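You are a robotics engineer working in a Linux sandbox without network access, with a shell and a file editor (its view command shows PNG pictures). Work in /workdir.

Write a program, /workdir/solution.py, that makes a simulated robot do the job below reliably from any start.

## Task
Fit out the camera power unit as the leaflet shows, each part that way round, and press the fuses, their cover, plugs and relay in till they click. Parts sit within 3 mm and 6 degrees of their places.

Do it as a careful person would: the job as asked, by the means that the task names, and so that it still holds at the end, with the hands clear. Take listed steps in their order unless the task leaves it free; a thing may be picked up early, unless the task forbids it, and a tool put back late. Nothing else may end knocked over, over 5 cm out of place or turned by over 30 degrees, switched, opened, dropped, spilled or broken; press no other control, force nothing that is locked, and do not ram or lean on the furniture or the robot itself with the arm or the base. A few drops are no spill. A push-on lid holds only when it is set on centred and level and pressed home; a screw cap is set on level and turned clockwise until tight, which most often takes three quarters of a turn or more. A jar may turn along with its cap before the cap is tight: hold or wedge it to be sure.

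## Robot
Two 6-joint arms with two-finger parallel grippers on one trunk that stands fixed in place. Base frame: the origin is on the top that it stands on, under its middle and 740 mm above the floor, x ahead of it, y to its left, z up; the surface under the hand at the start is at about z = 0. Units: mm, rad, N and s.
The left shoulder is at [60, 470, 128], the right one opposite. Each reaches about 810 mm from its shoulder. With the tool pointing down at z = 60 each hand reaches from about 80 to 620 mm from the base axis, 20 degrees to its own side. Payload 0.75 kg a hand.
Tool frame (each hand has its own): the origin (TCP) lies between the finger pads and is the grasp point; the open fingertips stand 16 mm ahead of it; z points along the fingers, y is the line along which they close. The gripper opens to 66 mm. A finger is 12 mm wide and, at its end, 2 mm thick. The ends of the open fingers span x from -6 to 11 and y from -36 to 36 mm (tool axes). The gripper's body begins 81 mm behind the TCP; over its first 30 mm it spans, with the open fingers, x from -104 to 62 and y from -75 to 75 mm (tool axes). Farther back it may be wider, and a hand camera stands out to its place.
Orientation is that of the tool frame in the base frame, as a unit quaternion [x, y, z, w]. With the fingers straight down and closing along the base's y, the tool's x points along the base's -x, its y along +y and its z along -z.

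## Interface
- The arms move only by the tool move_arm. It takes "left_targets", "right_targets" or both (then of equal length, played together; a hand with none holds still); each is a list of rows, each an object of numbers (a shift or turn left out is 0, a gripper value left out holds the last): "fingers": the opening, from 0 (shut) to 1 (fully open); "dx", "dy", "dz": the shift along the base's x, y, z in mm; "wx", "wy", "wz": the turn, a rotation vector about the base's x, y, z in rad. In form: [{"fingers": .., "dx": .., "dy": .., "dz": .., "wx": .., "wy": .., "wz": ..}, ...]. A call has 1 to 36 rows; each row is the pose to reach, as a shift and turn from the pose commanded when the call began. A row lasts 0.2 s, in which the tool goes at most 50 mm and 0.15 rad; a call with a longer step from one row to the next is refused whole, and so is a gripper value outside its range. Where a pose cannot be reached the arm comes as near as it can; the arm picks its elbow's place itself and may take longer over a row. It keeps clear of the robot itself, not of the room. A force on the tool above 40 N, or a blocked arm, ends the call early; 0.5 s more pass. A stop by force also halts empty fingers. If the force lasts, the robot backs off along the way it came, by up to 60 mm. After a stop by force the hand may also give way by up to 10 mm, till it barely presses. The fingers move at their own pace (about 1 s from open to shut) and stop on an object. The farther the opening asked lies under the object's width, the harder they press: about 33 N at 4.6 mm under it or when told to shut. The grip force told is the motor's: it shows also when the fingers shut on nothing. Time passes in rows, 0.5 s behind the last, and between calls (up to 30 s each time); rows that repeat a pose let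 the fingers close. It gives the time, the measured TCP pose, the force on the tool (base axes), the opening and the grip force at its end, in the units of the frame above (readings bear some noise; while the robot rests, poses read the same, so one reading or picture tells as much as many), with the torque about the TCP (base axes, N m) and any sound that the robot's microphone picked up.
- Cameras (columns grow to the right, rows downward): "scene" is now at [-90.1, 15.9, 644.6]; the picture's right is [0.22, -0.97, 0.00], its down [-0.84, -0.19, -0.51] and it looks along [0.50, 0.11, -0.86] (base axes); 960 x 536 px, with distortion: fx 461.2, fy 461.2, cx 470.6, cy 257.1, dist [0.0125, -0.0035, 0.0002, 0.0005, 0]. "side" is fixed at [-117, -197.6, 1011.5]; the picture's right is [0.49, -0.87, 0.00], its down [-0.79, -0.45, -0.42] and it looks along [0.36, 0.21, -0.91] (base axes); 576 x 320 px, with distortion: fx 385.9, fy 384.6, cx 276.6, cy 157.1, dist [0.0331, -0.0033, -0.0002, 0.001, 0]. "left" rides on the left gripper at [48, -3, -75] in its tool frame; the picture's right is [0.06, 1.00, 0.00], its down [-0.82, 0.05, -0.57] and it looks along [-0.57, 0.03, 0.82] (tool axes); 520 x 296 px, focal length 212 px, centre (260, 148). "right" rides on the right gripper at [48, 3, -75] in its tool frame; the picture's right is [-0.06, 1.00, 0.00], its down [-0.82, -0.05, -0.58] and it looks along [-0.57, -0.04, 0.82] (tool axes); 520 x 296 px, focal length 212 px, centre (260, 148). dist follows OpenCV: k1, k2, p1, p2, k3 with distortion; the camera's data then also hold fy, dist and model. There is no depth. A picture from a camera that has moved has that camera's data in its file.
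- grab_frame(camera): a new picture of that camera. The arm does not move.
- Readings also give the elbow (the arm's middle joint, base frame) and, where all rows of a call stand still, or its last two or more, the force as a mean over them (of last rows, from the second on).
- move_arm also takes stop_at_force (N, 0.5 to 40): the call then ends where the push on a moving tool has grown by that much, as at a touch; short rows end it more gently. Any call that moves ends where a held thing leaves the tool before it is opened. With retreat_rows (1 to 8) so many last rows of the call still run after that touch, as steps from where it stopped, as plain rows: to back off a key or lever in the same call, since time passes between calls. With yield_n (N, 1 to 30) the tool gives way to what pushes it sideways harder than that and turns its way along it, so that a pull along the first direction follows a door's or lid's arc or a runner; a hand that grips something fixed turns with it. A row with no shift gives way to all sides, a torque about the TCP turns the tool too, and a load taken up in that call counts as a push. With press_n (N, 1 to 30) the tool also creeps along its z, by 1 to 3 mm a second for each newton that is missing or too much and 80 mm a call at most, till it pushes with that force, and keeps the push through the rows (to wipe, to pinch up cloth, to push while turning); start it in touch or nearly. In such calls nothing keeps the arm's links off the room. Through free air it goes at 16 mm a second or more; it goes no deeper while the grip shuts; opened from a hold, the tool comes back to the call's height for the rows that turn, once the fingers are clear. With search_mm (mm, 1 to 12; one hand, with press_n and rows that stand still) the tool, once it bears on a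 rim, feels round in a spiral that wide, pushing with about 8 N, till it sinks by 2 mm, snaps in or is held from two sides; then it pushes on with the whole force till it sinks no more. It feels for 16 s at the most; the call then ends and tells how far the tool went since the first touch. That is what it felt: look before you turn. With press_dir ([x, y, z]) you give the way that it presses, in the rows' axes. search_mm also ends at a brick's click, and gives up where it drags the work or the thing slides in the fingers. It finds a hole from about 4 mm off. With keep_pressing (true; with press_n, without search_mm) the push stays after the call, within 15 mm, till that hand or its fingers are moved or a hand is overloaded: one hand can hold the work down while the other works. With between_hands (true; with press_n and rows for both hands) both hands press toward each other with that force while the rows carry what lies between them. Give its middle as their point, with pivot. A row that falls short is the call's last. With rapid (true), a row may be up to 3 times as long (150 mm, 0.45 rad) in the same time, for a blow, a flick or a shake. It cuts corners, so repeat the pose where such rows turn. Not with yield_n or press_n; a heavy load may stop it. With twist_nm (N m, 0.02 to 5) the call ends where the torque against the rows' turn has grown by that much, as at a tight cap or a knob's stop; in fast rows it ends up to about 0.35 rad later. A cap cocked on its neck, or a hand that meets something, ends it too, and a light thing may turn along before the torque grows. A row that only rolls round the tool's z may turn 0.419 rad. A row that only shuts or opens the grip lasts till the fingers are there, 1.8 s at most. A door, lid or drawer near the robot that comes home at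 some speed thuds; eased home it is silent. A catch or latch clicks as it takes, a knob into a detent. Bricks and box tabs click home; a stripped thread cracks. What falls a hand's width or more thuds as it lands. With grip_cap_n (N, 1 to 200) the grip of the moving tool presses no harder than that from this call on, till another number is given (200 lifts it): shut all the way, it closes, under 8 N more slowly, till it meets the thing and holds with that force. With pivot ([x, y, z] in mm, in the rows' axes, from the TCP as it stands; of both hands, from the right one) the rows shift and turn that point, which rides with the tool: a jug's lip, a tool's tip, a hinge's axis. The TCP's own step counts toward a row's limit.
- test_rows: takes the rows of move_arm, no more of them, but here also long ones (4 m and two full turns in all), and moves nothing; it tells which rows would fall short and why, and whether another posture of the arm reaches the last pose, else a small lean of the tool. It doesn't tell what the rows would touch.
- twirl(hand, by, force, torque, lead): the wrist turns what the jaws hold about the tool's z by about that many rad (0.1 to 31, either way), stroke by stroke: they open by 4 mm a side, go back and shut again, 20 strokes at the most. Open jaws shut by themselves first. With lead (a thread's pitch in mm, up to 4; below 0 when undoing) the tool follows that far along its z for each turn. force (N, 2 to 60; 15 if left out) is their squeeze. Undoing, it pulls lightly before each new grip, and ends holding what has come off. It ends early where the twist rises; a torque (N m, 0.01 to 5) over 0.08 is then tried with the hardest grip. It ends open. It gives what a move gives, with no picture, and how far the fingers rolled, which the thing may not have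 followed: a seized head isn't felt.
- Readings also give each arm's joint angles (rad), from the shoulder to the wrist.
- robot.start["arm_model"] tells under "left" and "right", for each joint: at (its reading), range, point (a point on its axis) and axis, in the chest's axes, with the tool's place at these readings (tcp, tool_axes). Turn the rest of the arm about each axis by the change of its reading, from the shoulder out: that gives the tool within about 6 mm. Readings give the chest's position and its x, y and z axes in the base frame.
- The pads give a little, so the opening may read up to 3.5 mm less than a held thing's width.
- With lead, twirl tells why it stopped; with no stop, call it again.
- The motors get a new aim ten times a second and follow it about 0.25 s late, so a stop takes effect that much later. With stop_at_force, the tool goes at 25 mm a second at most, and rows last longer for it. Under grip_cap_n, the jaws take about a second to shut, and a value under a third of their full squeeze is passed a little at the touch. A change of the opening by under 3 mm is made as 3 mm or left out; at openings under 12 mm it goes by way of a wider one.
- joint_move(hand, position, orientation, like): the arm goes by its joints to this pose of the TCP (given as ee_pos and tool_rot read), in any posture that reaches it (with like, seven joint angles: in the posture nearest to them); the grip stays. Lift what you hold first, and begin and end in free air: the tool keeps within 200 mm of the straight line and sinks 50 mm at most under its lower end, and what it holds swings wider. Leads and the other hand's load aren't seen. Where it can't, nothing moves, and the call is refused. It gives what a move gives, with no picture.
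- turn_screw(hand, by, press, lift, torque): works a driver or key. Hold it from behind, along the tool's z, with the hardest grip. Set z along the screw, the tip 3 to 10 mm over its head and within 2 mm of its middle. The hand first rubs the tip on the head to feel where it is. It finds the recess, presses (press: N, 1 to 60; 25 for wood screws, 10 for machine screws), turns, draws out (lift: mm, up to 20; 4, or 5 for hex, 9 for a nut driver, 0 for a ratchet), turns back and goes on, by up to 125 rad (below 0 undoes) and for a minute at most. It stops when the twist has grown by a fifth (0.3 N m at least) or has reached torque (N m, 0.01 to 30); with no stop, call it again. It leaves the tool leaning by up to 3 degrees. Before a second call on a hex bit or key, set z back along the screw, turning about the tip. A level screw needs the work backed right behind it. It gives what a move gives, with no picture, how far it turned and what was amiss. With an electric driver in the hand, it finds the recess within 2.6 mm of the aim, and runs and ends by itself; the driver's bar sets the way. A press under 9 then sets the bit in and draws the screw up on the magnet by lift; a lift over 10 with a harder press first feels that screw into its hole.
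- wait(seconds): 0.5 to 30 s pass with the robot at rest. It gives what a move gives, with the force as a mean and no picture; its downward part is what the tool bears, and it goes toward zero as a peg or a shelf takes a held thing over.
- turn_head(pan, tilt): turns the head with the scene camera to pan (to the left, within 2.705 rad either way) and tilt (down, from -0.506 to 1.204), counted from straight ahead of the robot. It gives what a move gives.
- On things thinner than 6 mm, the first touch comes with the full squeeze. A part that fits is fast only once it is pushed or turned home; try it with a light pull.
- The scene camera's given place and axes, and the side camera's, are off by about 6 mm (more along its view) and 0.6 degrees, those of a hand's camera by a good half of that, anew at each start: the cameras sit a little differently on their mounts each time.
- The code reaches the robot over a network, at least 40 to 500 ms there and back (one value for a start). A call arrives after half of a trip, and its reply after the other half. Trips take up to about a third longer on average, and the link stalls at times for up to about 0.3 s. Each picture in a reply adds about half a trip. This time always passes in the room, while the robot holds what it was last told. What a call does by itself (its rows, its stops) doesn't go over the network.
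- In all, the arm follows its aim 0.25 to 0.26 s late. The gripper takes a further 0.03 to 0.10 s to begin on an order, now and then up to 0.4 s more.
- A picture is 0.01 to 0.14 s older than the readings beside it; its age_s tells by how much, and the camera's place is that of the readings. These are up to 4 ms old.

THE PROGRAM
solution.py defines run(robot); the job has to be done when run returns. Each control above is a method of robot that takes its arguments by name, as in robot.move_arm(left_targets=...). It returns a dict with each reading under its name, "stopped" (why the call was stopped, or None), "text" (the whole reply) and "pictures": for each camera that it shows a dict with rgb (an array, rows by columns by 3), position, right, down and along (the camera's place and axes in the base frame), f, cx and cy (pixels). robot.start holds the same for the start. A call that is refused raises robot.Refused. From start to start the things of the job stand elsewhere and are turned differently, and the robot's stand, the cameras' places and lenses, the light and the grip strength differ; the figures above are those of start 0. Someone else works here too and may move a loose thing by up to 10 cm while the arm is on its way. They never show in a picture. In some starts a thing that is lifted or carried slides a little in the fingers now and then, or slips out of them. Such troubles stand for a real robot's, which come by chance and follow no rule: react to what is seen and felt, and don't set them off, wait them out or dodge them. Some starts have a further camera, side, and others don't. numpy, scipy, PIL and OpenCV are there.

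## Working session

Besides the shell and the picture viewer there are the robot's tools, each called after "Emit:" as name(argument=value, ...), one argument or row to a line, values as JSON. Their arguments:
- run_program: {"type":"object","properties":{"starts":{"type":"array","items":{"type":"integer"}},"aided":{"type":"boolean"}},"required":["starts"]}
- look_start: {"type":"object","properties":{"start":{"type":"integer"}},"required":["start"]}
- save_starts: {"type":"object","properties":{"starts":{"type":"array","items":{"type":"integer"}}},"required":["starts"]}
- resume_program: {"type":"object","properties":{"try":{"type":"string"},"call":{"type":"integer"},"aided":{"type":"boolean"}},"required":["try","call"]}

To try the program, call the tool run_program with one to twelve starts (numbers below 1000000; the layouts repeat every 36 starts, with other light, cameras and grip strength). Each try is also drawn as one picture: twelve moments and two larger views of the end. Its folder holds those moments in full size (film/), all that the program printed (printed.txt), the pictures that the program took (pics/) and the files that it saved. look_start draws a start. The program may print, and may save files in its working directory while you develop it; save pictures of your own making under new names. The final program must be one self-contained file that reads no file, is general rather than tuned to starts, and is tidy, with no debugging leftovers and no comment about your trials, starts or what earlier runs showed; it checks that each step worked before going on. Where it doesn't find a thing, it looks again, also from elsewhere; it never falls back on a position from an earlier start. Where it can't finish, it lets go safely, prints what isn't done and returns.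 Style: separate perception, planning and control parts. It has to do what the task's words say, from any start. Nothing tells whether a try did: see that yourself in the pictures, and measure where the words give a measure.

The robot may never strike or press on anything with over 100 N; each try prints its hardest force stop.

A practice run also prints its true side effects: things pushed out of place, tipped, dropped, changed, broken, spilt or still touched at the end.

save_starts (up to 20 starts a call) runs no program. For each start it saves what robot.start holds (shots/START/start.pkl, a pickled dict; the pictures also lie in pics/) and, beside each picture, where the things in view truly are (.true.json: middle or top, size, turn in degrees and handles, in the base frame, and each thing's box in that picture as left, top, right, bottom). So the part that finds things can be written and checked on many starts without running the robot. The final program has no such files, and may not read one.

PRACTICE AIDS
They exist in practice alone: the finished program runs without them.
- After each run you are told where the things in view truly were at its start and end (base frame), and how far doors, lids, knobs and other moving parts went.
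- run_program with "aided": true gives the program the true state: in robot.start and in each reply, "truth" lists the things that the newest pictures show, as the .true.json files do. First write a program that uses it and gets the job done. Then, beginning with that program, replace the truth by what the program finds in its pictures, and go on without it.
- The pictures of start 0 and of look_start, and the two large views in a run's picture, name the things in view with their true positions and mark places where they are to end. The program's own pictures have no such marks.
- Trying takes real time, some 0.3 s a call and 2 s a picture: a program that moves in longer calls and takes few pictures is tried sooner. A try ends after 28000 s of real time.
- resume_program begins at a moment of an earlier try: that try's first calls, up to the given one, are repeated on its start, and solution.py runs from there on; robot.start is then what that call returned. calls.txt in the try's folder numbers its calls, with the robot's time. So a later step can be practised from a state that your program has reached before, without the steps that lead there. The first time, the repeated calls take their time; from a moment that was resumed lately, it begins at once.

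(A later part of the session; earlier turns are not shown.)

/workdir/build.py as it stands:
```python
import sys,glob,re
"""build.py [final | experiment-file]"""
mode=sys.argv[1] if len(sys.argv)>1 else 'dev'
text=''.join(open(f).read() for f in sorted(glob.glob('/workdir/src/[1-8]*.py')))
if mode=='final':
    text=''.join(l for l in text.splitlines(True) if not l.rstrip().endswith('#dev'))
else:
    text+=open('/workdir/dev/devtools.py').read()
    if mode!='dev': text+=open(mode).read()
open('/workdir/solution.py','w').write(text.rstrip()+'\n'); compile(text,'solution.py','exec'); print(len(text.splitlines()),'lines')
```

```bash
cd /workdir; grep -v '#dev' src/46_survey.py | sed -n '1,200p'; grep -v '#dev' src/42_hand.py
```

```text
CELL = 2.0
GROUND = np.stack(np.meshgrid(np.arange(-70, 760, CELL), np.arange(-640, 800, CELL), 3.0, indexing="ij"), -1)[:, :, 0]
INSIDE = (np.indices((5, 5, 5)).reshape(3, -1).T + 0.7) / 5.4


def blurred(image, millimetres):
    image = np.asarray(image, "f4")
    if millimetres < 16:
        return cv2.GaussianBlur(image, (0, 0), millimetres / CELL)
    small = cv2.resize(image, None, fx=0.25, fy=0.25, interpolation=cv2.INTER_AREA)
    return cv2.resize(cv2.GaussianBlur(small, (0, 0), millimetres / CELL / 4), image.shape[1::-1])


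def grown(mask, millimetres):
    """A mask widened, or with a negative width narrowed."""
    disc = cv2.getStructuringElement(cv2.MORPH_ELLIPSE, (2 * round(abs(millimetres) / CELL) + 1,) * 2)
    return (cv2.dilate if millimetres > 0 else cv2.erode)(mask.astype("u1"), disc) > 0


def patches(mask, least_area):
    """The connected pieces of a mask, the largest first."""
    _, labels, stats, _ = cv2.connectedComponentsWithStats(mask.astype("u1"))
    areas = stats[1:, cv2.CC_STAT_AREA] * CELL ** 2
    return [labels == label + 1 for label in np.argsort(-areas) if areas[label] >= least_area]


def hull(mask):
    return cv2.fillConvexPoly(np.zeros(mask.shape, "u1"), cv2.convexHull(cv2.findNonZero(mask.astype("u1"))), 1) > 0


def tones(colours):
    """Colours as the logarithm of brightness and two chromas that don't change with the light."""
    bright = np.maximum(colours[..., :1], 0) + 3
    return np.concatenate([np.log(bright), colours[..., 1:] / bright], -1)


class Overview:
    """A picture spread out over the table, each cell with its tone relative to the bare table round it."""

    def __init__(self, picture):
        self.picture, self.pixels = picture, picture.project(GROUND)[0]
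        self.seen = picture.shows(GROUND, 10)
        tone = tones(blurred(picture.sample(self.pixels), 1.2))
        smooth = blurred(tone, 2.0)
        near = self.seen & (abs(GROUND[..., 0] - 250) < 250) & (abs(GROUND[..., 1]) < 420)
        grey = near & (np.linalg.norm(smooth[..., 1:], axis=2) < 0.25)
        table = np.median(smooth[grey], axis=0) if grey.any() else np.zeros(3)
        grain = blurred(abs(tone[..., 0] - blurred(tone[..., 0], 4.0)), 3.0)
        even = self.seen & (grain < 0.012 + 2.5 * np.median(grain[grey if grey.any() else ...]))
        for step in range(6):
            self.bare = (even if step else even & near) & np.all(abs(smooth - table) < (0.25, 0.06, 0.06), axis=2)
            self.bare = grown(grown(self.bare, -4), 4)
            weight = self.bare[..., None]
            table = np.dstack([(blurred(smooth[..., i] * self.bare, width) + 1e-3 * np.broadcast_to(table, tone.shape)[..., i])
                               / (blurred(weight, width) + 1e-3) for i, width in enumerate((30, 120, 120))])
        self.tone = tone - table

    def covered(self, things, margin=3):
        """The cells that these things stand on or hide."""
        return self.picture.sample(self.pixels, self.picture.mask_of(things, margin).astype("f4")) > 0.5

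    def filled(self, shape, pose):
        """The share of a thing's place where something other than the bare table shows."""
        points = apply(pose, shape.low[0] + (shape.high[0] - shape.low[0]) * INSIDE)
        cells = (self.picture.point_at(self.picture.project(points)[0], GROUND[0, 0, 2]) - GROUND[0, 0])[:, 1::-1] / CELL
        return self.picture.sample(cells, (self.seen & ~self.bare).astype("f4")).mean()

    def coloured(self, colour, spread=0.22):
        """How much each cell has of a colour, about 1 at the most; a grey goes by darkness alone."""
        wanted = tones(OPPONENT @ colour)
        strength, chroma = np.linalg.norm(wanted[1:]), np.linalg.norm(self.tone[..., 1:], axis=2)
        dark = np.clip(-self.tone[..., 0] / 0.7, 0, 1) * self.seen
        if strength < 0.1:
            return dark ** 2 * (chroma < 0.12)
        off = np.arccos(np.clip(self.tone[..., 1:] @ wanted[1:] / (strength * chroma + 1e-6), -1, 1))
        amount = np.exp(-0.5 * (off / spread) ** 2) * np.minimum(chroma / strength, strength / (chroma + 1e-6)) * self.seen
        return amount if strength > 0.4 else amount * np.minimum(2 * dark, 1)

    def seeds(self, kind, allowed, count):
        """The places that stand out most by the colour of a kind of part, long stripes aside."""
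        size = kind.shape.high[kind.marker] - kind.shape.low[kind.marker]
        amount, length = blurred(self.coloured(kind.colour), 2.0), int((1.3 * size.max() + 25) / CELL)
        amount -= np.maximum(*(cv2.morphologyEx(amount, cv2.MORPH_OPEN, np.ones(line)) for line in ((1, length), (length, 1))))
        score = blurred(amount * allowed, np.median(size) / 3.5)
        cells = np.argwhere((score > 0.025) & (score >= cv2.dilate(score, np.ones((int(0.6 * size.max() / CELL) * 2 + 1,) * 2))))
        cells = sorted(map(tuple, cells), key=lambda cell: -score[cell])[:count]
        height = size.min() / 2 if kind.small else kind.shape.centre[2]
        return [self.picture.point_at(self.pixels[cell], height) for cell in cells]


def colour_match(picture, kind, pose):
    """How well the colour of what lies at this pose suits the kind, from 0 to 1."""
    low, high = kind.shape.low[kind.marker], kind.shape.high[kind.marker]
    pixels = picture.project(apply(pose, low + (high - low) * INSIDE))[0]
    drawn = picture.render(kind.shape, pose, pixels)[1]
    wanted = tones(OPPONENT @ kind.colour)[1:]
    own = np.linalg.norm(tones(drawn)[:, 1:] - wanted, axis=1) < 0.15
    if not own.any():
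        return 0.3
    seen, strength = np.median(tones(picture.sample(pixels[own]))[:, 1:], axis=0), np.linalg.norm(wanted)
    along = seen @ unit(wanted)
    across = np.linalg.norm(seen - along * unit(wanted))
    misses = (along - 0.7 * strength) / (0.25 * strength + 0.08), across / (0.2 * along + 0.06)
    return float(np.exp(-0.5 * np.sum(np.square(misses))))


def spot_part(overview, kind, seed, every_way):
    """The score and pose of a part of this kind that has its marker about at the seed."""
    marker = (kind.shape.low[kind.marker] + kind.shape.high[kind.marker]) / 2
    poses = [shift(*(seed - apply(pose, marker))[:2]) @ pose for pose in resting_poses(kind, 20 if kind.small else 8, every_way)]
    for reach in (7,) if kind.small else (45, 15):
        matches = match_looks(overview.picture, kind.shape, poses, reach)
        score, pose = max(((score * overview.filled(kind.shape, pose) ** 0.5, pose) for score, pose in matches),
                          key=lambda match: match[0])
        poses = [moved(pose, [0, 0, 0, 0, 0, yaw * DEG]) for yaw in range(-9, 10, 3)]
    return score * colour_match(overview.picture, kind, pose) ** 0.4, pose


def misses_at(missed, kind, place):
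    """How often a closer look has missed this kind of part at this place; each miss is given as (kind, point)."""
    return sum(other is kind and np.linalg.norm((place - point)[:2]) < 18 for other, point in missed)


def find_parts(overview, parts, allowed, missed, least):
    """A pose for as many of the parts as show. The big ones go first, as they bear patches in the small ones' colours."""
    found = {}
    for small in (False, True):
        options = []
        for kind in dict.fromkeys(part.kind for part in parts if part.kind.small == small):
            alike = [part for part in parts if part.kind is kind]
            for seed in overview.seeds(kind, allowed, 3 + len(alike)):
                score, pose = spot_part(overview, kind, seed, any(part.tumbled for part in alike))
                thing = Thing(kind.shape, pose)
                options.append((score - 0.25 * misses_at(missed, kind, thing.centre), kind, thing))
        for score, kind, thing in sorted(options, key=lambda option: -option[0]):
            part = next((part for part in parts if part.kind is kind and part not in found), None)
            apart = [other.shape.distances(apply(inverse(other.pose), [thing.centre]))[0] > 4 for other in found.values()]
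            if part is not None and score > least and all(apart):
                found[part] = thing
        allowed = allowed & ~overview.covered(found.values(), 2)
    return {part: thing.pose for part, thing in found.items()}


LEVEL = belief([8, 8, 0.05], [1e-4, 1e-4, 0.1])


def find_flat(picture, shape, places, degrees, reach):
    """The pose of a thing that stands level near one of the places, or None."""
    options = [option for place in places for option in
               match_looks(picture, shape, [shift(*place[:2]) @ turn(2, yaw * DEG) for yaw in degrees], reach)]
    score, pose = max(options, key=lambda option: option[0], default=(0.0, None))
    return fit_edges([picture], shape, pose, LEVEL, (5, 4, 3, 2, 2)).pose if score > 0.45 else None


def find_chassis(overview):
    boards = patches(grown(overview.coloured(BOARD_GREEN, 0.3) > 0.3, 4), 6000)
    return find_flat(overview.picture, CHASSIS, [GROUND[board].mean(0) for board in boards[:2]], range(0, 360, 6), 75)


def camera_step(picture, seen, true):
    """How far a fixed camera is off its given place, from a picture that shows the chassis at `seen`."""
    prior = held_at(belief(6, 0.008), picture.pose[:3, 3] - true[:3, 3])
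    return true @ inverse(fit_edges([picture], CHASSIS, seen, prior, (3, 2, 2, 2), anchor=true).pose)


def find_boards(overview):
    """The fuse stand, if it is in sight, and the other wooden boards with what they carry."""
    wood = grown(grown(overview.coloured(WOOD, 0.16) > 0.5, -2), 2) & (GROUND[..., 0] < 520) & (GROUND[..., 1] < 400)
    boards = [hull(grown(grown(board, -10), 10)) for board in patches(grown(grown(wood, 16), -16), 6000)]
    stand = find_flat(overview.picture, STAND, [GROUND[board].mean(0) for board in boards], range(-12, 13, 4), 25)
    things = [] if stand is None else [Thing(STAND, stand, 2.0)]
    for board in boards:
        middle, size, degrees = cv2.minAreaRect(overview.picture.point_at(overview.pixels[board], 8.0)[:, :2].astype("f4"))
        if stand is None or np.linalg.norm(middle - stand[:2, 3]) > 70:
            shape = Shape(box(0, 0, *size, 0, 8, WOOD) + box(0, 0, size[0] - 22, size[1] - 22, 8, 32, WOOD))
            things.append(Thing(shape, shift(*middle) @ turn(2, degrees * DEG), 2.0))
    return things


def find_leaflet(picture):
    pose = shift(520, 130)
    for reach, width, span in ((220, 70, 0), (30, 130, 9), (10, 200, 3)):
        poses = [pose @ turn(2, yaw * DEG) @ LEAFLET_LEAN for yaw in np.unique(np.linspace(-span, span, 7))]
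        score, leaning = max(match_looks(picture, LEAFLET, poses, reach, width), key=lambda match: match[0])
        pose = leaning @ inverse(LEAFLET_LEAN)
    return [Thing(LEAFLET, leaning, 6.0)] if score > 0.4 else []


def find_wall(overview, doubt):
    """The wall on the left, where the grey top ends in a warm colour; unseen, it is taken to be right by the arm's foot."""
    rows = abs(GROUND[:, 0, 0] - 400) < 200
    warm = (np.median(overview.tone[rows, :, 2], axis=0) > 0.08) & (GROUND[0, :, 1] > 480)
    edge = GROUND[0, warm.argmax(), 1] if warm.any() else 575
    return Thing(Shape(box(300, 50, 1500, 100, 0, 900, WOOD)), shift(0, edge), doubt)


def find_clutter(overview, known, wall):
    """All else on the table, in strips: what reaches to the far rim stands tall and leans away, the rest lies low."""


FINGER_OUTLINE = np.array([[-18.0, 4.6, -30.0], [-1.4, -0.05, 15.0], [8.6, 0.2, 15.8], [15.3, 17.6, -20.0]])
FINGER_BULK = (np.array([[-27.0, 7.0, -55.0], [18.0, 24.0, -36.0], [22.0, 5.0, -36.0], [20.0, 30.0, -55.0]]),
               np.array([[x, y, z] for x, z in ((23.0, -38.0), (30.0, -52.0), (-27.0, -55.0), (10.0, -70.0)) for y in (7, 36)]))


def both_fingers(points, gap):
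    return [(points + [0, gap / 2, 0]) * [1, side, 1] for side in (-1, 1)]


def finger_edges(picture, gap, pose):
    points, tangents, sides = [], [], []
    for side, outline in zip((-1, 1), both_fingers(FINGER_OUTLINE, gap)):
        for start, end, shares in zip(outline, outline[1:], (np.linspace(0.1, 0.93, 14), np.linspace(0.25, 0.75, 6),
                                                              np.linspace(0.06, 0.9, 14))):
            points += [start + (end - start) * share for share in shares]
            tangents += [unit(end - start)] * len(shares)
            sides += [side] * len(shares)
    points = np.array(points)
    tangents = picture.project(apply(pose, points + tangents))[0] - picture.project(apply(pose, points))[0]
    normals = unit(tangents[:, ::-1] * [1, -1]) * np.array(sides)[:, None]
    return Edges(points, normals, tangents, np.tile([90.0, 0, 0], (len(points), 1)))


def find_mount(pictures, gap, read_mount):
    """Where the camera sits on the tool, from the open fingers, which stand still while all else blurs away."""
    still = Picture(np.mean([picture.colours for picture in pictures], axis=0), pictures[0].focal, pictures[0].centre, read_mount)
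    steps = np.mgrid[-14:15, -10:11, -12:13:3].reshape(3, -1).T @ read_mount[:3, :3].T
    edges = finger_edges(still, gap, np.eye(4))
    pixels = still.project(edges.points + steps[:, None])[0]
    rise = still.sample(pixels + 3 * edges.normals)[..., 0] - still.sample(pixels - 3 * edges.normals)[..., 0]
    start = shift(*steps[np.tanh(rise / 25).sum(1).argmax()])
    fit = fit_edges([still], gap, start, belief(6, 0.006), (8, 5, 3, 3), expect=finger_edges)
    return inverse(fit.pose) @ read_mount if fit.share > 0.6 else read_mount


def finger_mask(picture, mount, gap):
    mask = np.zeros(picture.hidden.shape, "u1")
    own = Picture(picture.colours, picture.focal, picture.centre, mount)
    for piece in (np.r_[FINGER_OUTLINE, FINGER_BULK[0]], FINGER_BULK[1]):
        for points in both_fingers(piece, gap):
            cv2.fillConvexPoly(mask, cv2.convexHull(np.round(own.project(points)[0]).astype("i4")), 1)
    return cv2.dilate(mask, np.ones((5, 5))) > 0


def solve_errors(kinematics, sightings, chassis):
    """The arm's errors and the chassis' pose that explain (joints, chassis from the camera, its spread) best."""
    def misses(unknown):
        errors, place = kinematics.USUAL_ERRORS + unknown[3:] * kinematics.ERROR_SIZES, place_of(unknown)
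        return np.array([weigh @ step_between(place, kinematics.true_pose(q, errors) @ kinematics.mount @ seen)
                         for q, seen, weigh in sightings])

    def place_of(unknown):
        return moved(chassis, np.r_[unknown[:2] * 12, 0, 0, 0, unknown[2] * 0.03])

    def robust(unknown):
        each = misses(unknown)
        sizes = np.sum(each ** 2, axis=1, keepdims=True) + 1e-9
        return np.r_[(each * np.sqrt(20 * np.log1p(sizes / 20) / sizes)).ravel(), unknown]

    start = np.r_[np.zeros(3), (kinematics.errors - kinematics.USUAL_ERRORS) / kinematics.ERROR_SIZES]
    start = least_squares(lambda unknown: np.r_[misses(unknown).ravel(), unknown], start, method="lm", max_nfev=80).x
    best = least_squares(robust, start, method="lm", max_nfev=160).x
    return kinematics.USUAL_ERRORS + best[3:] * kinematics.ERROR_SIZES, place_of(best), np.linalg.norm(misses(best), axis=1)


def sighting(picture, fit):
    """The chassis from the camera, and the weights of a miss: the fit's own spread and that of the arm."""
    lever = np.eye(6)
    lever[:3, 3:] = -skew(fit.pose[:3, 3] - picture.pose[:3, 3])
    spread = 3 * np.linalg.inv(fit.information + belief(30, 0.2)) + lever @ np.linalg.inv(belief(0.3, 0.0015)) @ lever.T
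    return inverse(picture.pose) @ fit.pose, np.linalg.cholesky(np.linalg.inv(spread)).T


def calibrate(kinematics, shots, gap, chassis, covering):
    """Finds the camera's mount and the arm's errors from (joints, picture) pairs; gives the chassis' pose or None."""
    kinematics.mount = find_mount([picture for _, picture in shots], gap, kinematics.read_mount)
    kept = []
    for reach, rolls in ((42, np.linspace(-0.12, 0.12, 9)), (9, (0.0,)), (0, (0.0,))):
        sightings = []
        for q, picture in shots:
            picture.pose = kinematics.true_pose(q) @ kinematics.mount
            picture.hidden = finger_mask(picture, kinematics.mount, gap) | picture.mask_of(covering, 3 + reach // 6)
            start = slide_edges(picture, CHASSIS, chassis, reach, rolls)
            fit = fit_edges([picture], CHASSIS, start, belief(15, 0.08), (9, 6, 4, 3, 2, 2) if reach > 9 else (4, 3, 2, 2))
            if fit.share > 0.6 and fit.count > 80:
                sightings.append((q, *sighting(picture, fit)))
        if not sightings:
            return None
        kinematics.errors, chassis, misses = solve_errors(kinematics, sightings, chassis)
        kept = misses[misses < 6]
        if len(kept) == len(shots):
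            break
    return chassis if len(kept) >= max(3, 0.65 * len(shots)) else None
```

```bash
cd /workdir; python3 build.py final; cp solution.py /tmp/final_044.py; md5sum solution.py
```

```text
2611 lines
3a8cb7f3297302757b4d2b89ba243b3b  solution.py
```

Emit:
run_program(
  starts=[216,219,222,225,228,231,234,237,240,243,246,249],
)

```text
start 216: the program ran to its end; ended at 1897 s after 815 calls; force stops 0; side effects: none; picture: runs/044_start216/film.png
truly, at the start (base frame, mm): supply module middle [58.0, 185.0, 17.0], turned -67.0 degrees; backup battery middle [424.0, 316.0, 26.0], turned 66.0 degrees; purple fuse middle [262.0, -302.0, 3.0], turned 141.0 degrees; pink fuse middle [158.0, -50.0, 3.0], turned -170.0 degrees; orange fuse middle [231.0, -49.0, 3.0], turned -62.0 degrees; red fuse middle [393.0, -111.0, 3.0], turned -25.0 degrees; output plug middle [449.0, 132.0, 6.0], turned 156.0 degrees; output plug middle [346.0, -159.0, 6.0], turned -103.0 degrees; output plug middle [451.0, 37.0, 6.0], turned -66.0 degrees; output plug middle [437.0, -193.0, 6.0], turned -71.0 degrees; blue relay middle [167.0, 27.0, 14.0], turned 30.0 degrees; fuse cover middle [215.0, 313.0, 14.0], turned -138.0 degrees; fuse stand middle [278.0, -145.0, 8.0], turned -90.0 degrees; power unit chassis middle [313.0, 100.0, 11.0], turned -90.0 degrees; leaflet middle [594.0, 185.0, 133.0], turned -85.0 degrees; sensor board middle [296.0, -376.0, 23.0], turned -90.0 degrees
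truly, at the end (base frame, mm): supply module middle [369.0, 160.0, 23.0], turned -90.0 degrees; backup battery middle [369.0, 40.0, 32.0], turned -90.0 degrees; purple fuse middle [297.0, 191.0, 22.0], turned -90.0 degrees; pink fuse middle [297.0, 157.0, 22.0], turned -90.0 degrees; orange fuse middle [297.0, 123.0, 22.0], turned -90.0 degrees; red fuse middle [297.0, 89.0, 22.0], turned 90.0 degrees; output plug middle [247.0, 157.0, 24.0], turned 89.0 degrees; output plug middle [247.0, 89.0, 24.0], turned 89.0 degrees; output plug middle [247.0, 123.0, 24.0], turned 90.0 degrees; output plug middle [247.0, 191.0, 24.0], turned 89.0 degrees; blue relay middle [283.0, 24.0, 31.0], turned 180.0 degrees; fuse cover middle [297.0, 140.0, 24.0], turned -90.0 degrees; power board middle [296.0, -464.0, 21.0], turned -90.0 degrees; diode ring middle [380.0, -464.0, 19.0], turned -90.0 degrees; sensor board middle [296.0, -376.0, 23.0], turned -90.0 degrees; ribbed parts board middle [338.0, -420.0, 8.0], turned -90.0 degrees
All parts are fitted.

start 219: the program ran to its end; ended at 2143 s after 853 calls; force stops 0; side effects: none; picture: runs/044_start219/film.png
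truly, at the start (base frame, mm): supply module middle [82.0, 257.0, 17.0], turned 82.0 degrees; backup battery middle [358.0, 322.0, 26.0], turned -169.0 degrees; purple fuse middle [172.0, -57.0, 3.0], turned 153.0 degrees; pink fuse middle [455.0, -65.0, 3.0], turned 19.0 degrees; orange fuse middle [381.0, -78.0, 3.0], turned 49.0 degrees; red fuse middle [183.0, -131.0, 3.0], turned 74.0 degrees; output plug middle [146.0, -182.0, 6.0], turned 43.0 degrees; output plug middle [473.0, -109.0, 6.0], turned -3.0 degrees; output plug middle [524.0, -217.0, 6.0], turned -114.0 degrees; output plug middle [485.0, 172.0, 6.0], turned 3.0 degrees; blue relay middle [382.0, -135.0, 14.0], turned 104.0 degrees; fuse cover middle [335.0, 417.0, 14.0], turned -11.0 degrees; fuse stand middle [278.0, -145.0, 8.0], turned -90.0 degrees; power unit chassis middle [313.0, 100.0, 11.0], turned -90.0 degrees; sealing ring middle [380.0, -376.0, 18.0], turned -90.0 degrees; leaflet middle [617.0, 177.0, 133.0], turned -91.0 degrees
truly, at the end (base frame, mm): supply module middle [370.0, 160.0, 23.0], turned -90.0 degrees; backup battery middle [369.0, 40.0, 32.0], turned -90.0 degrees; purple fuse middle [297.0, 191.0, 22.0], turned -91.0 degrees; pink fuse middle [297.0, 157.0, 22.0], turned -91.0 degrees; orange fuse middle [297.0, 123.0, 22.0], turned -90.0 degrees; red fuse middle [297.0, 89.0, 22.0], turned -91.0 degrees; output plug middle [247.0, 123.0, 24.0], turned 90.0 degrees; output plug middle [247.0, 191.0, 24.0], turned 89.0 degrees; output plug middle [247.0, 89.0, 24.0], turned 90.0 degrees; output plug middle [247.0, 157.0, 24.0], turned 89.0 degrees; blue relay middle [283.0, 24.0, 31.0], turned 180.0 degrees; fuse cover middle [297.0, 140.0, 24.0], turned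 -90.0 degrees; power board middle [296.0, -464.0, 21.0], turned -90.0 degrees; diode ring middle [380.0, -464.0, 19.0], turned -90.0 degrees; sensor board middle [296.0, -376.0, 23.0], turned -90.0 degrees; ribbed parts board middle [338.0, -420.0, 8.0], turned -90.0 degrees
All parts are fitted.

start 222: the program ran to its end; ended at 1977 s after 865 calls; force stops 0; side effects: none; picture: runs/044_start222/film.png
truly, at the start (base frame, mm): supply module middle [250.0, 323.0, 17.0], turned -51.0 degrees; backup battery middle [351.0, 295.0, 26.0], turned -85.0 degrees; purple fuse middle [82.0, -142.0, 3.0], turned -5.0 degrees; pink fuse middle [448.0, -43.0, 3.0], turned 28.0 degrees; orange fuse middle [463.0, -155.0, 3.0], turned 14.0 degrees; red fuse middle [413.0, -152.0, 3.0], turned 40.0 degrees; output plug middle [474.0, 49.0, 6.0], turned -15.0 degrees; output plug middle [371.0, -111.0, 6.0], turned 44.0 degrees; output plug middle [92.0, -246.0, 6.0], turned -101.0 degrees; output plug middle [174.0, -246.0, 6.0], turned 36.0 degrees; blue relay middle [100.0, 43.0, 14.0], turned 130.0 degrees; fuse cover middle [433.0, 457.0, 14.0], turned 14.0 degrees; fuse stand middle [278.0, -145.0, 8.0], turned -90.0 degrees; power unit chassis middle [313.0, 100.0, 11.0], turned -90.0 degrees; sensor board middle [296.0, -376.0, 23.0], turned -90.0 degrees; sealing ring middle [380.0, -376.0, 18.0], turned -90.0 degrees
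truly, at the end (base frame, mm): supply module middle [370.0, 160.0, 23.0], turned -90.0 degrees; backup battery middle [370.0, 41.0, 32.0], turned -90.0 degrees; purple fuse middle [297.0, 191.0, 22.0], turned -90.0 degrees; pink fuse middle [297.0, 157.0, 22.0], turned -90.0 degrees; orange fuse middle [297.0, 123.0, 22.0], turned -90.0 degrees; red fuse middle [297.0, 89.0, 22.0], turned -90.0 degrees; output plug middle [247.0, 191.0, 24.0], turned 90.0 degrees; output plug middle [247.0, 157.0, 24.0], turned 90.0 degrees; output plug middle [247.0, 89.0, 24.0], turned 90.0 degrees; output plug middle [247.0, 123.0, 24.0], turned 90.0 degrees; blue relay middle [283.0, 24.0, 31.0], turned 178.0 degrees; fuse cover middle [297.0, 140.0, 24.0], turned 90.0 degrees; power board middle [296.0, -464.0, 21.0], turned -90.0 degrees; diode ring middle [380.0, -464.0, 19.0], turned -90.0 degrees; sensor board middle [296.0, -376.0, 23.0], turned -90.0 degrees; ribbed parts board middle [338.0, -420.0, 8.0], turned -90.0 degrees
All parts are fitted.

start 225: the program ran to its end; ended at 1973 s after 837 calls; force stops 0; side effects: none; picture: runs/044_start225/film.png
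truly, at the start (base frame, mm): supply module middle [132.0, 272.0, 17.0], turned -74.0 degrees; backup battery middle [378.0, 333.0, 26.0], turned -180.0 degrees; purple fuse middle [373.0, -152.0, 3.0], turned -23.0 degrees; pink fuse middle [156.0, -173.0, 3.0], turned -95.0 degrees; orange fuse middle [490.0, -10.0, 3.0], turned 116.0 degrees; red fuse middle [135.0, -241.0, 3.0], turned 64.0 degrees; output plug middle [100.0, -82.0, 6.0], turned 68.0 degrees; output plug middle [116.0, -168.0, 6.0], turned 129.0 degrees; output plug middle [418.0, -96.0, 6.0], turned 22.0 degrees; output plug middle [370.0, -64.0, 6.0], turned 119.0 degrees; blue relay middle [340.0, -300.0, 14.0], turned 82.0 degrees; fuse cover middle [474.0, 144.0, 14.0], turned 71.0 degrees; power unit chassis middle [313.0, 100.0, 11.0], turned -90.0 degrees; fuse stand middle [278.0, -145.0, 8.0], turned -90.0 degrees; leaflet middle [631.0, 93.0, 133.0], turned -89.0 degrees; sensor board middle [296.0, -376.0, 23.0], turned -90.0 degrees
truly, at the end (base frame, mm): supply module middle [370.0, 160.0, 23.0], turned -90.0 degrees; backup battery middle [370.0, 40.0, 32.0], turned -90.0 degrees; purple fuse middle [297.0, 191.0, 22.0], turned -90.0 degrees; pink fuse middle [297.0, 157.0, 22.0], turned -91.0 degrees; orange fuse middle [297.0, 123.0, 22.0], turned -90.0 degrees; red fuse middle [297.0, 89.0, 22.0], turned -90.0 degrees; output plug middle [247.0, 123.0, 24.0], turned 89.0 degrees; output plug middle [247.0, 191.0, 24.0], turned 90.0 degrees; output plug middle [247.0, 157.0, 24.0], turned 89.0 degrees; output plug middle [247.0, 89.0, 24.0], turned 89.0 degrees; blue relay middle [283.0, 24.0, 31.0], turned 179.0 degrees; fuse cover middle [297.0, 140.0, 24.0], turned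 90.0 degrees; power board middle [296.0, -464.0, 21.0], turned -90.0 degrees; diode ring middle [380.0, -464.0, 19.0], turned -90.0 degrees; sensor board middle [296.0, -376.0, 23.0], turned -90.0 degrees; ribbed parts board middle [338.0, -420.0, 8.0], turned -90.0 degrees
All parts are fitted.

start 228: the program ran to its end; ended at 1712 s after 793 calls; force stops 0; side effects: none; picture: runs/044_start228/film.png
truly, at the start (base frame, mm): supply module middle [113.0, 267.0, 17.0], turned 62.0 degrees; backup battery middle [335.0, 313.0, 26.0], turned -82.0 degrees; purple fuse middle [299.0, -64.0, 9.0], turned 26.0 degrees; pink fuse middle [156.0, 148.0, 3.0], turned 86.0 degrees; orange fuse middle [88.0, -131.0, 3.0], turned -118.0 degrees; red fuse middle [461.0, 121.0, 3.0], turned -90.0 degrees; output plug middle [151.0, 3.0, 6.0], turned 27.0 degrees; output plug middle [456.0, -108.0, 6.0], turned -168.0 degrees; output plug middle [118.0, -291.0, 6.0], turned 155.0 degrees; output plug middle [550.0, -158.0, 6.0], turned -7.0 degrees; blue relay middle [483.0, 54.0, 14.0], turned -15.0 degrees; fuse cover middle [443.0, 358.0, 14.0], turned -129.0 degrees; fuse stand middle [307.0, -134.0, 8.0], turned -77.0 degrees; power unit chassis middle [313.0, 100.0, 11.0], turned -90.0 degrees; leaflet middle [637.0, 100.0, 133.0], turned -90.0 degrees; sealing ring middle [380.0, -376.0, 18.0], turned -90.0 degrees
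truly, at the end (base frame, mm): supply module middle [370.0, 159.0, 23.0], turned -90.0 degrees; backup battery middle [370.0, 41.0, 32.0], turned -90.0 degrees; purple fuse middle [297.0, 191.0, 22.0], turned -90.0 degrees; pink fuse middle [297.0, 157.0, 22.0], turned -89.0 degrees; orange fuse middle [297.0, 123.0, 22.0], turned -90.0 degrees; red fuse middle [297.0, 89.0, 22.0], turned 90.0 degrees; output plug middle [247.0, 89.0, 24.0], turned 90.0 degrees; output plug middle [247.0, 157.0, 24.0], turned 90.0 degrees; output plug middle [247.0, 123.0, 24.0], turned 90.0 degrees; output plug middle [247.0, 191.0, 24.0], turned 90.0 degrees; blue relay middle [283.0, 24.0, 31.0], turned 179.0 degrees; fuse cover middle [297.0, 140.0, 24.0], turned 90.0 degrees; power board middle [296.0, -464.0, 21.0], turned -90.0 degrees; diode ring middle [380.0, -464.0, 19.0], turned -90.0 degrees; sensor board middle [296.0, -376.0, 23.0], turned -90.0 degrees; ribbed parts board middle [338.0, -420.0, 8.0], turned -90.0 degrees
All parts are fitted.

start 231: the program ran to its end; ended at 1698 s after 795 calls; force stops 1, the hardest at 40 N; side effects: none; picture: runs/044_start231/film.png
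truly, at the start (base frame, mm): supply module middle [392.0, 313.0, 17.0], turned -107.0 degrees; backup battery middle [265.0, 296.0, 26.0], turned 91.0 degrees; purple fuse middle [480.0, -26.0, 3.0], turned 179.0 degrees; pink fuse middle [174.0, 83.0, 3.0], turned 146.0 degrees; orange fuse middle [365.0, -190.0, 3.0], turned 61.0 degrees; red fuse middle [127.0, 6.0, 3.0], turned -63.0 degrees; output plug middle [395.0, -78.0, 6.0], turned 174.0 degrees; output plug middle [115.0, -127.0, 6.0], turned 129.0 degrees; output plug middle [171.0, -44.0, 6.0], turned 79.0 degrees; output plug middle [469.0, 26.0, 6.0], turned 155.0 degrees; blue relay middle [180.0, -258.0, 14.0], turned -27.0 degrees; fuse cover middle [379.0, 413.0, 14.0], turned 171.0 degrees; fuse stand middle [278.0, -145.0, 8.0], turned -90.0 degrees; power unit chassis middle [313.0, 100.0, 11.0], turned -90.0 degrees; leaflet middle [614.0, 86.0, 133.0], turned -88.0 degrees; sealing ring middle [380.0, -376.0, 18.0], turned -90.0 degrees
truly, at the end (base frame, mm): supply module middle [369.0, 160.0, 23.0], turned -90.0 degrees; backup battery middle [369.0, 41.0, 32.0], turned -90.0 degrees; purple fuse middle [297.0, 191.0, 22.0], turned -90.0 degrees; pink fuse middle [297.0, 157.0, 22.0], turned -90.0 degrees; orange fuse middle [297.0, 123.0, 22.0], turned -92.0 degrees; red fuse middle [297.0, 89.0, 22.0], turned -90.0 degrees; output plug middle [247.0, 191.0, 24.0], turned 89.0 degrees; output plug middle [247.0, 123.0, 24.0], turned 89.0 degrees; output plug middle [247.0, 89.0, 24.0], turned 89.0 degrees; output plug middle [247.0, 157.0, 24.0], turned 90.0 degrees; blue relay middle [283.0, 24.0, 31.0], turned 180.0 degrees; fuse cover middle [297.0, 140.0, 24.0], turned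 90.0 degrees; power board middle [296.0, -464.0, 21.0], turned -90.0 degrees; sensor board middle [296.0, -376.0, 23.0], turned -90.0 degrees; diode ring middle [380.0, -464.0, 19.0], turned -90.0 degrees; ribbed parts board middle [338.0, -420.0, 8.0], turned -90.0 degrees
All parts are fitted.

start 234: the program ran to its end; ended at 1780 s after 832 calls; force stops 0; side effects: none; picture: runs/044_start234/film.png
truly, at the start (base frame, mm): supply module middle [131.0, 293.0, 17.0], turned 34.0 degrees; backup battery middle [373.0, 402.0, 26.0], turned -46.0 degrees; purple fuse middle [135.0, -149.0, 3.0], turned 26.0 degrees; pink fuse middle [161.0, -94.0, 3.0], turned -74.0 degrees; orange fuse middle [341.0, -148.0, 6.0], turned -8.0 degrees; red fuse middle [348.0, -283.0, 3.0], turned -14.0 degrees; output plug middle [457.0, -222.0, 6.0], turned 70.0 degrees; output plug middle [507.0, 17.0, 6.0], turned -126.0 degrees; output plug middle [449.0, -14.0, 6.0], turned -22.0 degrees; output plug middle [235.0, -308.0, 6.0], turned -179.0 degrees; blue relay middle [402.0, -158.0, 14.0], turned 134.0 degrees; fuse cover middle [478.0, 395.0, 14.0], turned 84.0 degrees; power unit chassis middle [313.0, 100.0, 11.0], turned -90.0 degrees; sealing ring middle [380.0, -376.0, 18.0], turned -90.0 degrees; sensor board middle [296.0, -376.0, 23.0], turned -90.0 degrees; ribbed parts board middle [338.0, -420.0, 8.0], turned -90.0 degrees
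truly, at the end (base frame, mm): supply module middle [369.0, 161.0, 23.0], turned -90.0 degrees; backup battery middle [368.0, 41.0, 32.0], turned -90.0 degrees; purple fuse middle [297.0, 191.0, 22.0], turned -90.0 degrees; pink fuse middle [297.0, 157.0, 22.0], turned 90.0 degrees; orange fuse middle [297.0, 123.0, 22.0], turned 90.0 degrees; red fuse middle [297.0, 89.0, 22.0], turned 90.0 degrees; output plug middle [247.0, 191.0, 24.0], turned 89.0 degrees; output plug middle [247.0, 157.0, 24.0], turned 89.0 degrees; output plug middle [247.0, 123.0, 24.0], turned 89.0 degrees; output plug middle [247.0, 89.0, 24.0], turned 90.0 degrees; blue relay middle [283.0, 24.0, 31.0], turned 180.0 degrees; fuse cover middle [297.0, 140.0, 24.0], turned 90.0 degrees; power board middle [296.0, -464.0, 21.0], turned -90.0 degrees; diode ring middle [380.0, -464.0, 19.0], turned -90.0 degrees; sensor board middle [296.0, -376.0, 23.0], turned -90.0 degrees; ribbed parts board middle [338.0, -420.0, 8.0], turned -90.0 degrees
All parts are fitted.

start 237: the program ran to its end; ended at 1906 s after 796 calls; force stops 0; side effects: none; picture: runs/044_start237/film.png
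truly, at the start (base frame, mm): supply module middle [272.0, 355.0, 17.0], turned 135.0 degrees; backup battery middle [331.0, 492.0, 26.0], turned -93.0 degrees; purple fuse middle [173.0, -10.0, 3.0], turned -132.0 degrees; pink fuse middle [281.0, -229.0, 3.0], turned 43.0 degrees; orange fuse middle [500.0, -118.0, 3.0], turned -137.0 degrees; red fuse middle [343.0, -251.0, 3.0], turned 136.0 degrees; output plug middle [347.0, -23.0, 8.0], turned -119.0 degrees; output plug middle [486.0, -64.0, 6.0], turned -108.0 degrees; output plug middle [473.0, -1.0, 6.0], turned 155.0 degrees; output plug middle [420.0, -236.0, 6.0], turned -150.0 degrees; blue relay middle [481.0, 80.0, 14.0], turned 85.0 degrees; fuse cover middle [437.0, 377.0, 14.0], turned 8.0 degrees; power unit chassis middle [313.0, 150.0, 11.0], turned -90.0 degrees; fuse stand middle [278.0, -95.0, 8.0], turned -90.0 degrees; sensor board middle [296.0, -326.0, 23.0], turned -90.0 degrees; sealing ring middle [380.0, -326.0, 18.0], turned -90.0 degrees
truly, at the end (base frame, mm): supply module middle [369.0, 210.0, 23.0], turned -90.0 degrees; backup battery middle [368.0, 91.0, 32.0], turned -90.0 degrees; purple fuse middle [297.0, 241.0, 22.0], turned -91.0 degrees; pink fuse middle [297.0, 207.0, 22.0], turned 91.0 degrees; orange fuse middle [297.0, 173.0, 22.0], turned 92.0 degrees; red fuse middle [297.0, 139.0, 22.0], turned 90.0 degrees; output plug middle [247.0, 139.0, 24.0], turned 90.0 degrees; output plug middle [247.0, 173.0, 24.0], turned 91.0 degrees; output plug middle [247.0, 241.0, 24.0], turned 90.0 degrees; output plug middle [247.0, 207.0, 24.0], turned 89.0 degrees; blue relay middle [283.0, 74.0, 31.0], turned 179.0 degrees; fuse cover middle [297.0, 190.0, 24.0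], turned 90.0 degrees; power board middle [296.0, -414.0, 21.0], turned -90.0 degrees; diode ring middle [380.0, -414.0, 19.0], turned -90.0 degrees; ribbed parts board middle [338.0, -370.0, 8.0], turned -90.0 degrees; sensor board middle [296.0, -326.0, 23.0], turned -90.0 degrees
All parts are fitted.

start 240: the program ran to its end; ended at 2555 s after 950 calls; force stops 0; side effects: none; picture: runs/044_start240/film.png
truly, at the start (base frame, mm): supply module middle [106.0, 191.0, 17.0], turned 141.0 degrees; backup battery middle [294.0, 404.0, 26.0], turned 88.0 degrees; purple fuse middle [294.0, -270.0, 3.0], turned 27.0 degrees; pink fuse middle [462.0, 141.0, 3.0], turned 96.0 degrees; orange fuse middle [427.0, -107.0, 3.0], turned 46.0 degrees; red fuse middle [369.0, -277.0, 3.0], turned 135.0 degrees; output plug middle [146.0, -201.0, 6.0], turned 86.0 degrees; output plug middle [459.0, 11.0, 6.0], turned -6.0 degrees; output plug middle [359.0, -110.0, 9.0], turned 28.0 degrees; output plug middle [467.0, -62.0, 6.0], turned -16.0 degrees; blue relay middle [398.0, -186.0, 14.0], turned 90.0 degrees; fuse cover middle [484.0, 291.0, 14.0], turned -92.0 degrees; fuse stand middle [296.0, -142.0, 8.0], turned -90.0 degrees; power unit chassis middle [313.0, 100.0, 11.0], turned -90.0 degrees; sensor board middle [296.0, -376.0, 23.0], turned -90.0 degrees; sealing ring middle [380.0, -376.0, 18.0], turned -90.0 degrees
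truly, at the end (base frame, mm): supply module middle [370.0, 159.0, 23.0], turned -90.0 degrees; backup battery middle [369.0, 40.0, 32.0], turned -90.0 degrees; purple fuse middle [297.0, 191.0, 22.0], turned -90.0 degrees; pink fuse middle [297.0, 157.0, 22.0], turned 89.0 degrees; orange fuse middle [297.0, 123.0, 22.0], turned -90.0 degrees; red fuse middle [297.0, 89.0, 22.0], turned 90.0 degrees; output plug middle [247.0, 123.0, 24.0], turned 90.0 degrees; output plug middle [247.0, 191.0, 24.0], turned 90.0 degrees; output plug middle [247.0, 89.0, 24.0], turned 89.0 degrees; output plug middle [247.0, 157.0, 24.0], turned 90.0 degrees; blue relay middle [283.0, 24.0, 31.0], turned 180.0 degrees; fuse cover middle [297.0, 140.0, 24.0], turned -90.0 degrees; power board middle [296.0, -464.0, 21.0], turned -90.0 degrees; diode ring middle [380.0, -464.0, 19.0], turned -90.0 degrees; sensor board middle [296.0, -376.0, 23.0], turned -90.0 degrees; ribbed parts board middle [338.0, -420.0, 8.0], turned -90.0 degrees
All parts are fitted.

start 243: the program ran to its end; ended at 1685 s after 797 calls; force stops 0; side effects: none; picture: runs/044_start243/film.png
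truly, at the start (base frame, mm): supply module middle [131.0, 252.0, 17.0], turned -140.0 degrees; backup battery middle [353.0, 309.0, 26.0], turned -99.0 degrees; purple fuse middle [446.0, -89.0, 3.0], turned 34.0 degrees; pink fuse middle [370.0, -108.0, 6.0], turned 3.0 degrees; orange fuse middle [332.0, -291.0, 3.0], turned 53.0 degrees; red fuse middle [322.0, -189.0, 9.0], turned 167.0 degrees; output plug middle [456.0, 291.0, 6.0], turned 165.0 degrees; output plug middle [495.0, -27.0, 6.0], turned -119.0 degrees; output plug middle [414.0, -140.0, 6.0], turned 121.0 degrees; output plug middle [225.0, -302.0, 6.0], turned 64.0 degrees; blue relay middle [112.0, -35.0, 14.0], turned -88.0 degrees; fuse cover middle [499.0, 434.0, 14.0], turned -157.0 degrees; fuse stand middle [312.0, -133.0, 8.0], turned -87.0 degrees; power unit chassis middle [313.0, 100.0, 11.0], turned -90.0 degrees; leaflet middle [629.0, 153.0, 133.0], turned -88.0 degrees; sensor board middle [296.0, -376.0, 23.0], turned -90.0 degrees
truly, at the end (base frame, mm): supply module middle [369.0, 161.0, 23.0], turned -90.0 degrees; backup battery middle [369.0, 40.0, 32.0], turned -90.0 degrees; purple fuse middle [297.0, 191.0, 22.0], turned -90.0 degrees; pink fuse middle [297.0, 157.0, 22.0], turned -90.0 degrees; orange fuse middle [297.0, 123.0, 22.0], turned -91.0 degrees; red fuse middle [297.0, 89.0, 22.0], turned 90.0 degrees; output plug middle [247.0, 89.0, 24.0], turned 90.0 degrees; output plug middle [247.0, 123.0, 24.0], turned 90.0 degrees; output plug middle [247.0, 191.0, 24.0], turned 91.0 degrees; output plug middle [247.0, 157.0, 24.0], turned 90.0 degrees; blue relay middle [283.0, 25.0, 31.0], turned 179.0 degrees; fuse cover middle [297.0, 140.0, 24.0],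 turned -90.0 degrees; power board middle [296.0, -464.0, 21.0], turned -90.0 degrees; diode ring middle [380.0, -464.0, 19.0], turned -90.0 degrees; sensor board middle [296.0, -376.0, 23.0], turned -90.0 degrees; ribbed parts board middle [338.0, -420.0, 8.0], turned -90.0 degrees
All parts are fitted.

start 246: the program ran to its end; ended at 1701 s after 826 calls; force stops 0; side effects: none; picture: runs/044_start246/film.png
truly, at the start (base frame, mm): supply module middle [248.0, 340.0, 17.0], turned 11.0 degrees; backup battery middle [377.0, 337.0, 26.0], turned 80.0 degrees; purple fuse middle [454.0, -138.0, 3.0], turned 159.0 degrees; pink fuse middle [495.0, -38.0, 3.0], turned 37.0 degrees; orange fuse middle [164.0, -212.0, 3.0], turned -176.0 degrees; red fuse middle [363.0, -130.0, 3.0], turned -83.0 degrees; output plug middle [482.0, -84.0, 6.0], turned 87.0 degrees; output plug middle [168.0, -166.0, 6.0], turned -103.0 degrees; output plug middle [374.0, -92.0, 6.0], turned 7.0 degrees; output plug middle [182.0, -70.0, 6.0], turned 64.0 degrees; blue relay middle [496.0, 106.0, 14.0], turned 161.0 degrees; fuse cover middle [475.0, 228.0, 14.0], turned -72.0 degrees; fuse stand middle [278.0, -145.0, 8.0], turned -90.0 degrees; power unit chassis middle [313.0, 100.0, 11.0], turned -90.0 degrees; sensor board middle [296.0, -376.0, 23.0], turned -90.0 degrees; sealing ring middle [380.0, -376.0, 18.0], turned -90.0 degrees
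truly, at the end (base frame, mm): supply module middle [370.0, 160.0, 23.0], turned -90.0 degrees; backup battery middle [369.0, 41.0, 32.0], turned -90.0 degrees; purple fuse middle [297.0, 191.0, 22.0], turned -90.0 degrees; pink fuse middle [297.0, 157.0, 22.0], turned -90.0 degrees; orange fuse middle [297.0, 123.0, 22.0], turned -90.0 degrees; red fuse middle [297.0, 89.0, 22.0], turned -90.0 degrees; output plug middle [247.0, 157.0, 24.0], turned 90.0 degrees; output plug middle [247.0, 89.0, 24.0], turned 90.0 degrees; output plug middle [247.0, 191.0, 24.0], turned 90.0 degrees; output plug middle [247.0, 123.0, 24.0], turned 89.0 degrees; blue relay middle [283.0, 24.0, 31.0], turned 180.0 degrees; fuse cover middle [297.0, 140.0, 24.0], turned -90.0 degrees; power board middle [296.0, -464.0, 21.0], turned -90.0 degrees; diode ring middle [380.0, -464.0, 19.0], turned -90.0 degrees; sensor board middle [296.0, -376.0, 23.0], turned -90.0 degrees; ribbed parts board middle [338.0, -420.0, 8.0], turned -90.0 degrees
All parts are fitted.

start 249: the program ran to its end; ended at 1708 s after 797 calls; force stops 0; side effects: none; picture: runs/044_start249/film.png
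truly, at the start (base frame, mm): supply module middle [292.0, 509.0, 17.0], turned 112.0 degrees; backup battery middle [225.0, 405.0, 26.0], turned 7.0 degrees; purple fuse middle [133.0, 352.0, 3.0], turned 106.0 degrees; pink fuse middle [131.0, -41.0, 3.0], turned -134.0 degrees; orange fuse middle [89.0, -66.0, 3.0], turned 31.0 degrees; red fuse middle [417.0, -68.0, 3.0], turned 29.0 degrees; output plug middle [404.0, 162.0, 6.0], turned -90.0 degrees; output plug middle [440.0, 74.0, 6.0], turned 22.0 degrees; output plug middle [352.0, -59.0, 6.0], turned 131.0 degrees; output plug middle [182.0, -210.0, 6.0], turned 167.0 degrees; blue relay middle [-16.0, -88.0, 14.0], turned -23.0 degrees; fuse cover middle [407.0, 449.0, 14.0], turned 91.0 degrees; fuse stand middle [228.0, -45.0, 8.0], turned -90.0 degrees; power unit chassis middle [263.0, 200.0, 11.0], turned -90.0 degrees; sealing ring middle [330.0, -276.0, 18.0], turned -90.0 degrees; sensor board middle [246.0, -276.0, 23.0], turned -90.0 degrees
truly, at the end (base frame, mm): supply module middle [318.0, 260.0, 23.0], turned -90.0 degrees; backup battery middle [319.0, 141.0, 32.0], turned -90.0 degrees; purple fuse middle [247.0, 291.0, 22.0], turned -90.0 degrees; pink fuse middle [247.0, 257.0, 22.0], turned -90.0 degrees; orange fuse middle [247.0, 223.0, 22.0], turned -90.0 degrees; red fuse middle [247.0, 189.0, 22.0], turned -90.0 degrees; output plug middle [197.0, 189.0, 24.0], turned 90.0 degrees; output plug middle [197.0, 257.0, 24.0], turned 89.0 degrees; output plug middle [197.0, 291.0, 24.0], turned 87.0 degrees; output plug middle [197.0, 223.0, 24.0], turned 90.0 degrees; blue relay middle [233.0, 124.0, 31.0], turned 178.0 degrees; fuse cover middle [247.0, 240.0, 24.0],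 turned -90.0 degrees; diode ring middle [330.0, -364.0, 19.0], turned -90.0 degrees; power board middle [246.0, -364.0, 21.0], turned -90.0 degrees; ribbed parts board middle [288.0, -320.0, 8.0], turned -90.0 degrees; tail cap middle [353.0, -655.0, 39.0], turned -78.0 degrees
All parts are fitted.
```

```bash
cd /workdir; md5sum solution.py; wc -l solution.py; ls runs | tail -15
```

```text
3a8cb7f3297302757b4d2b89ba243b3b  solution.py
2611 solution.py
041_start125
042_start115
043_start123
044_start216
044_start219
044_start222
044_start225
044_start228
044_start231
044_start234
044_start237
044_start240
044_start243
044_start246
044_start249
```

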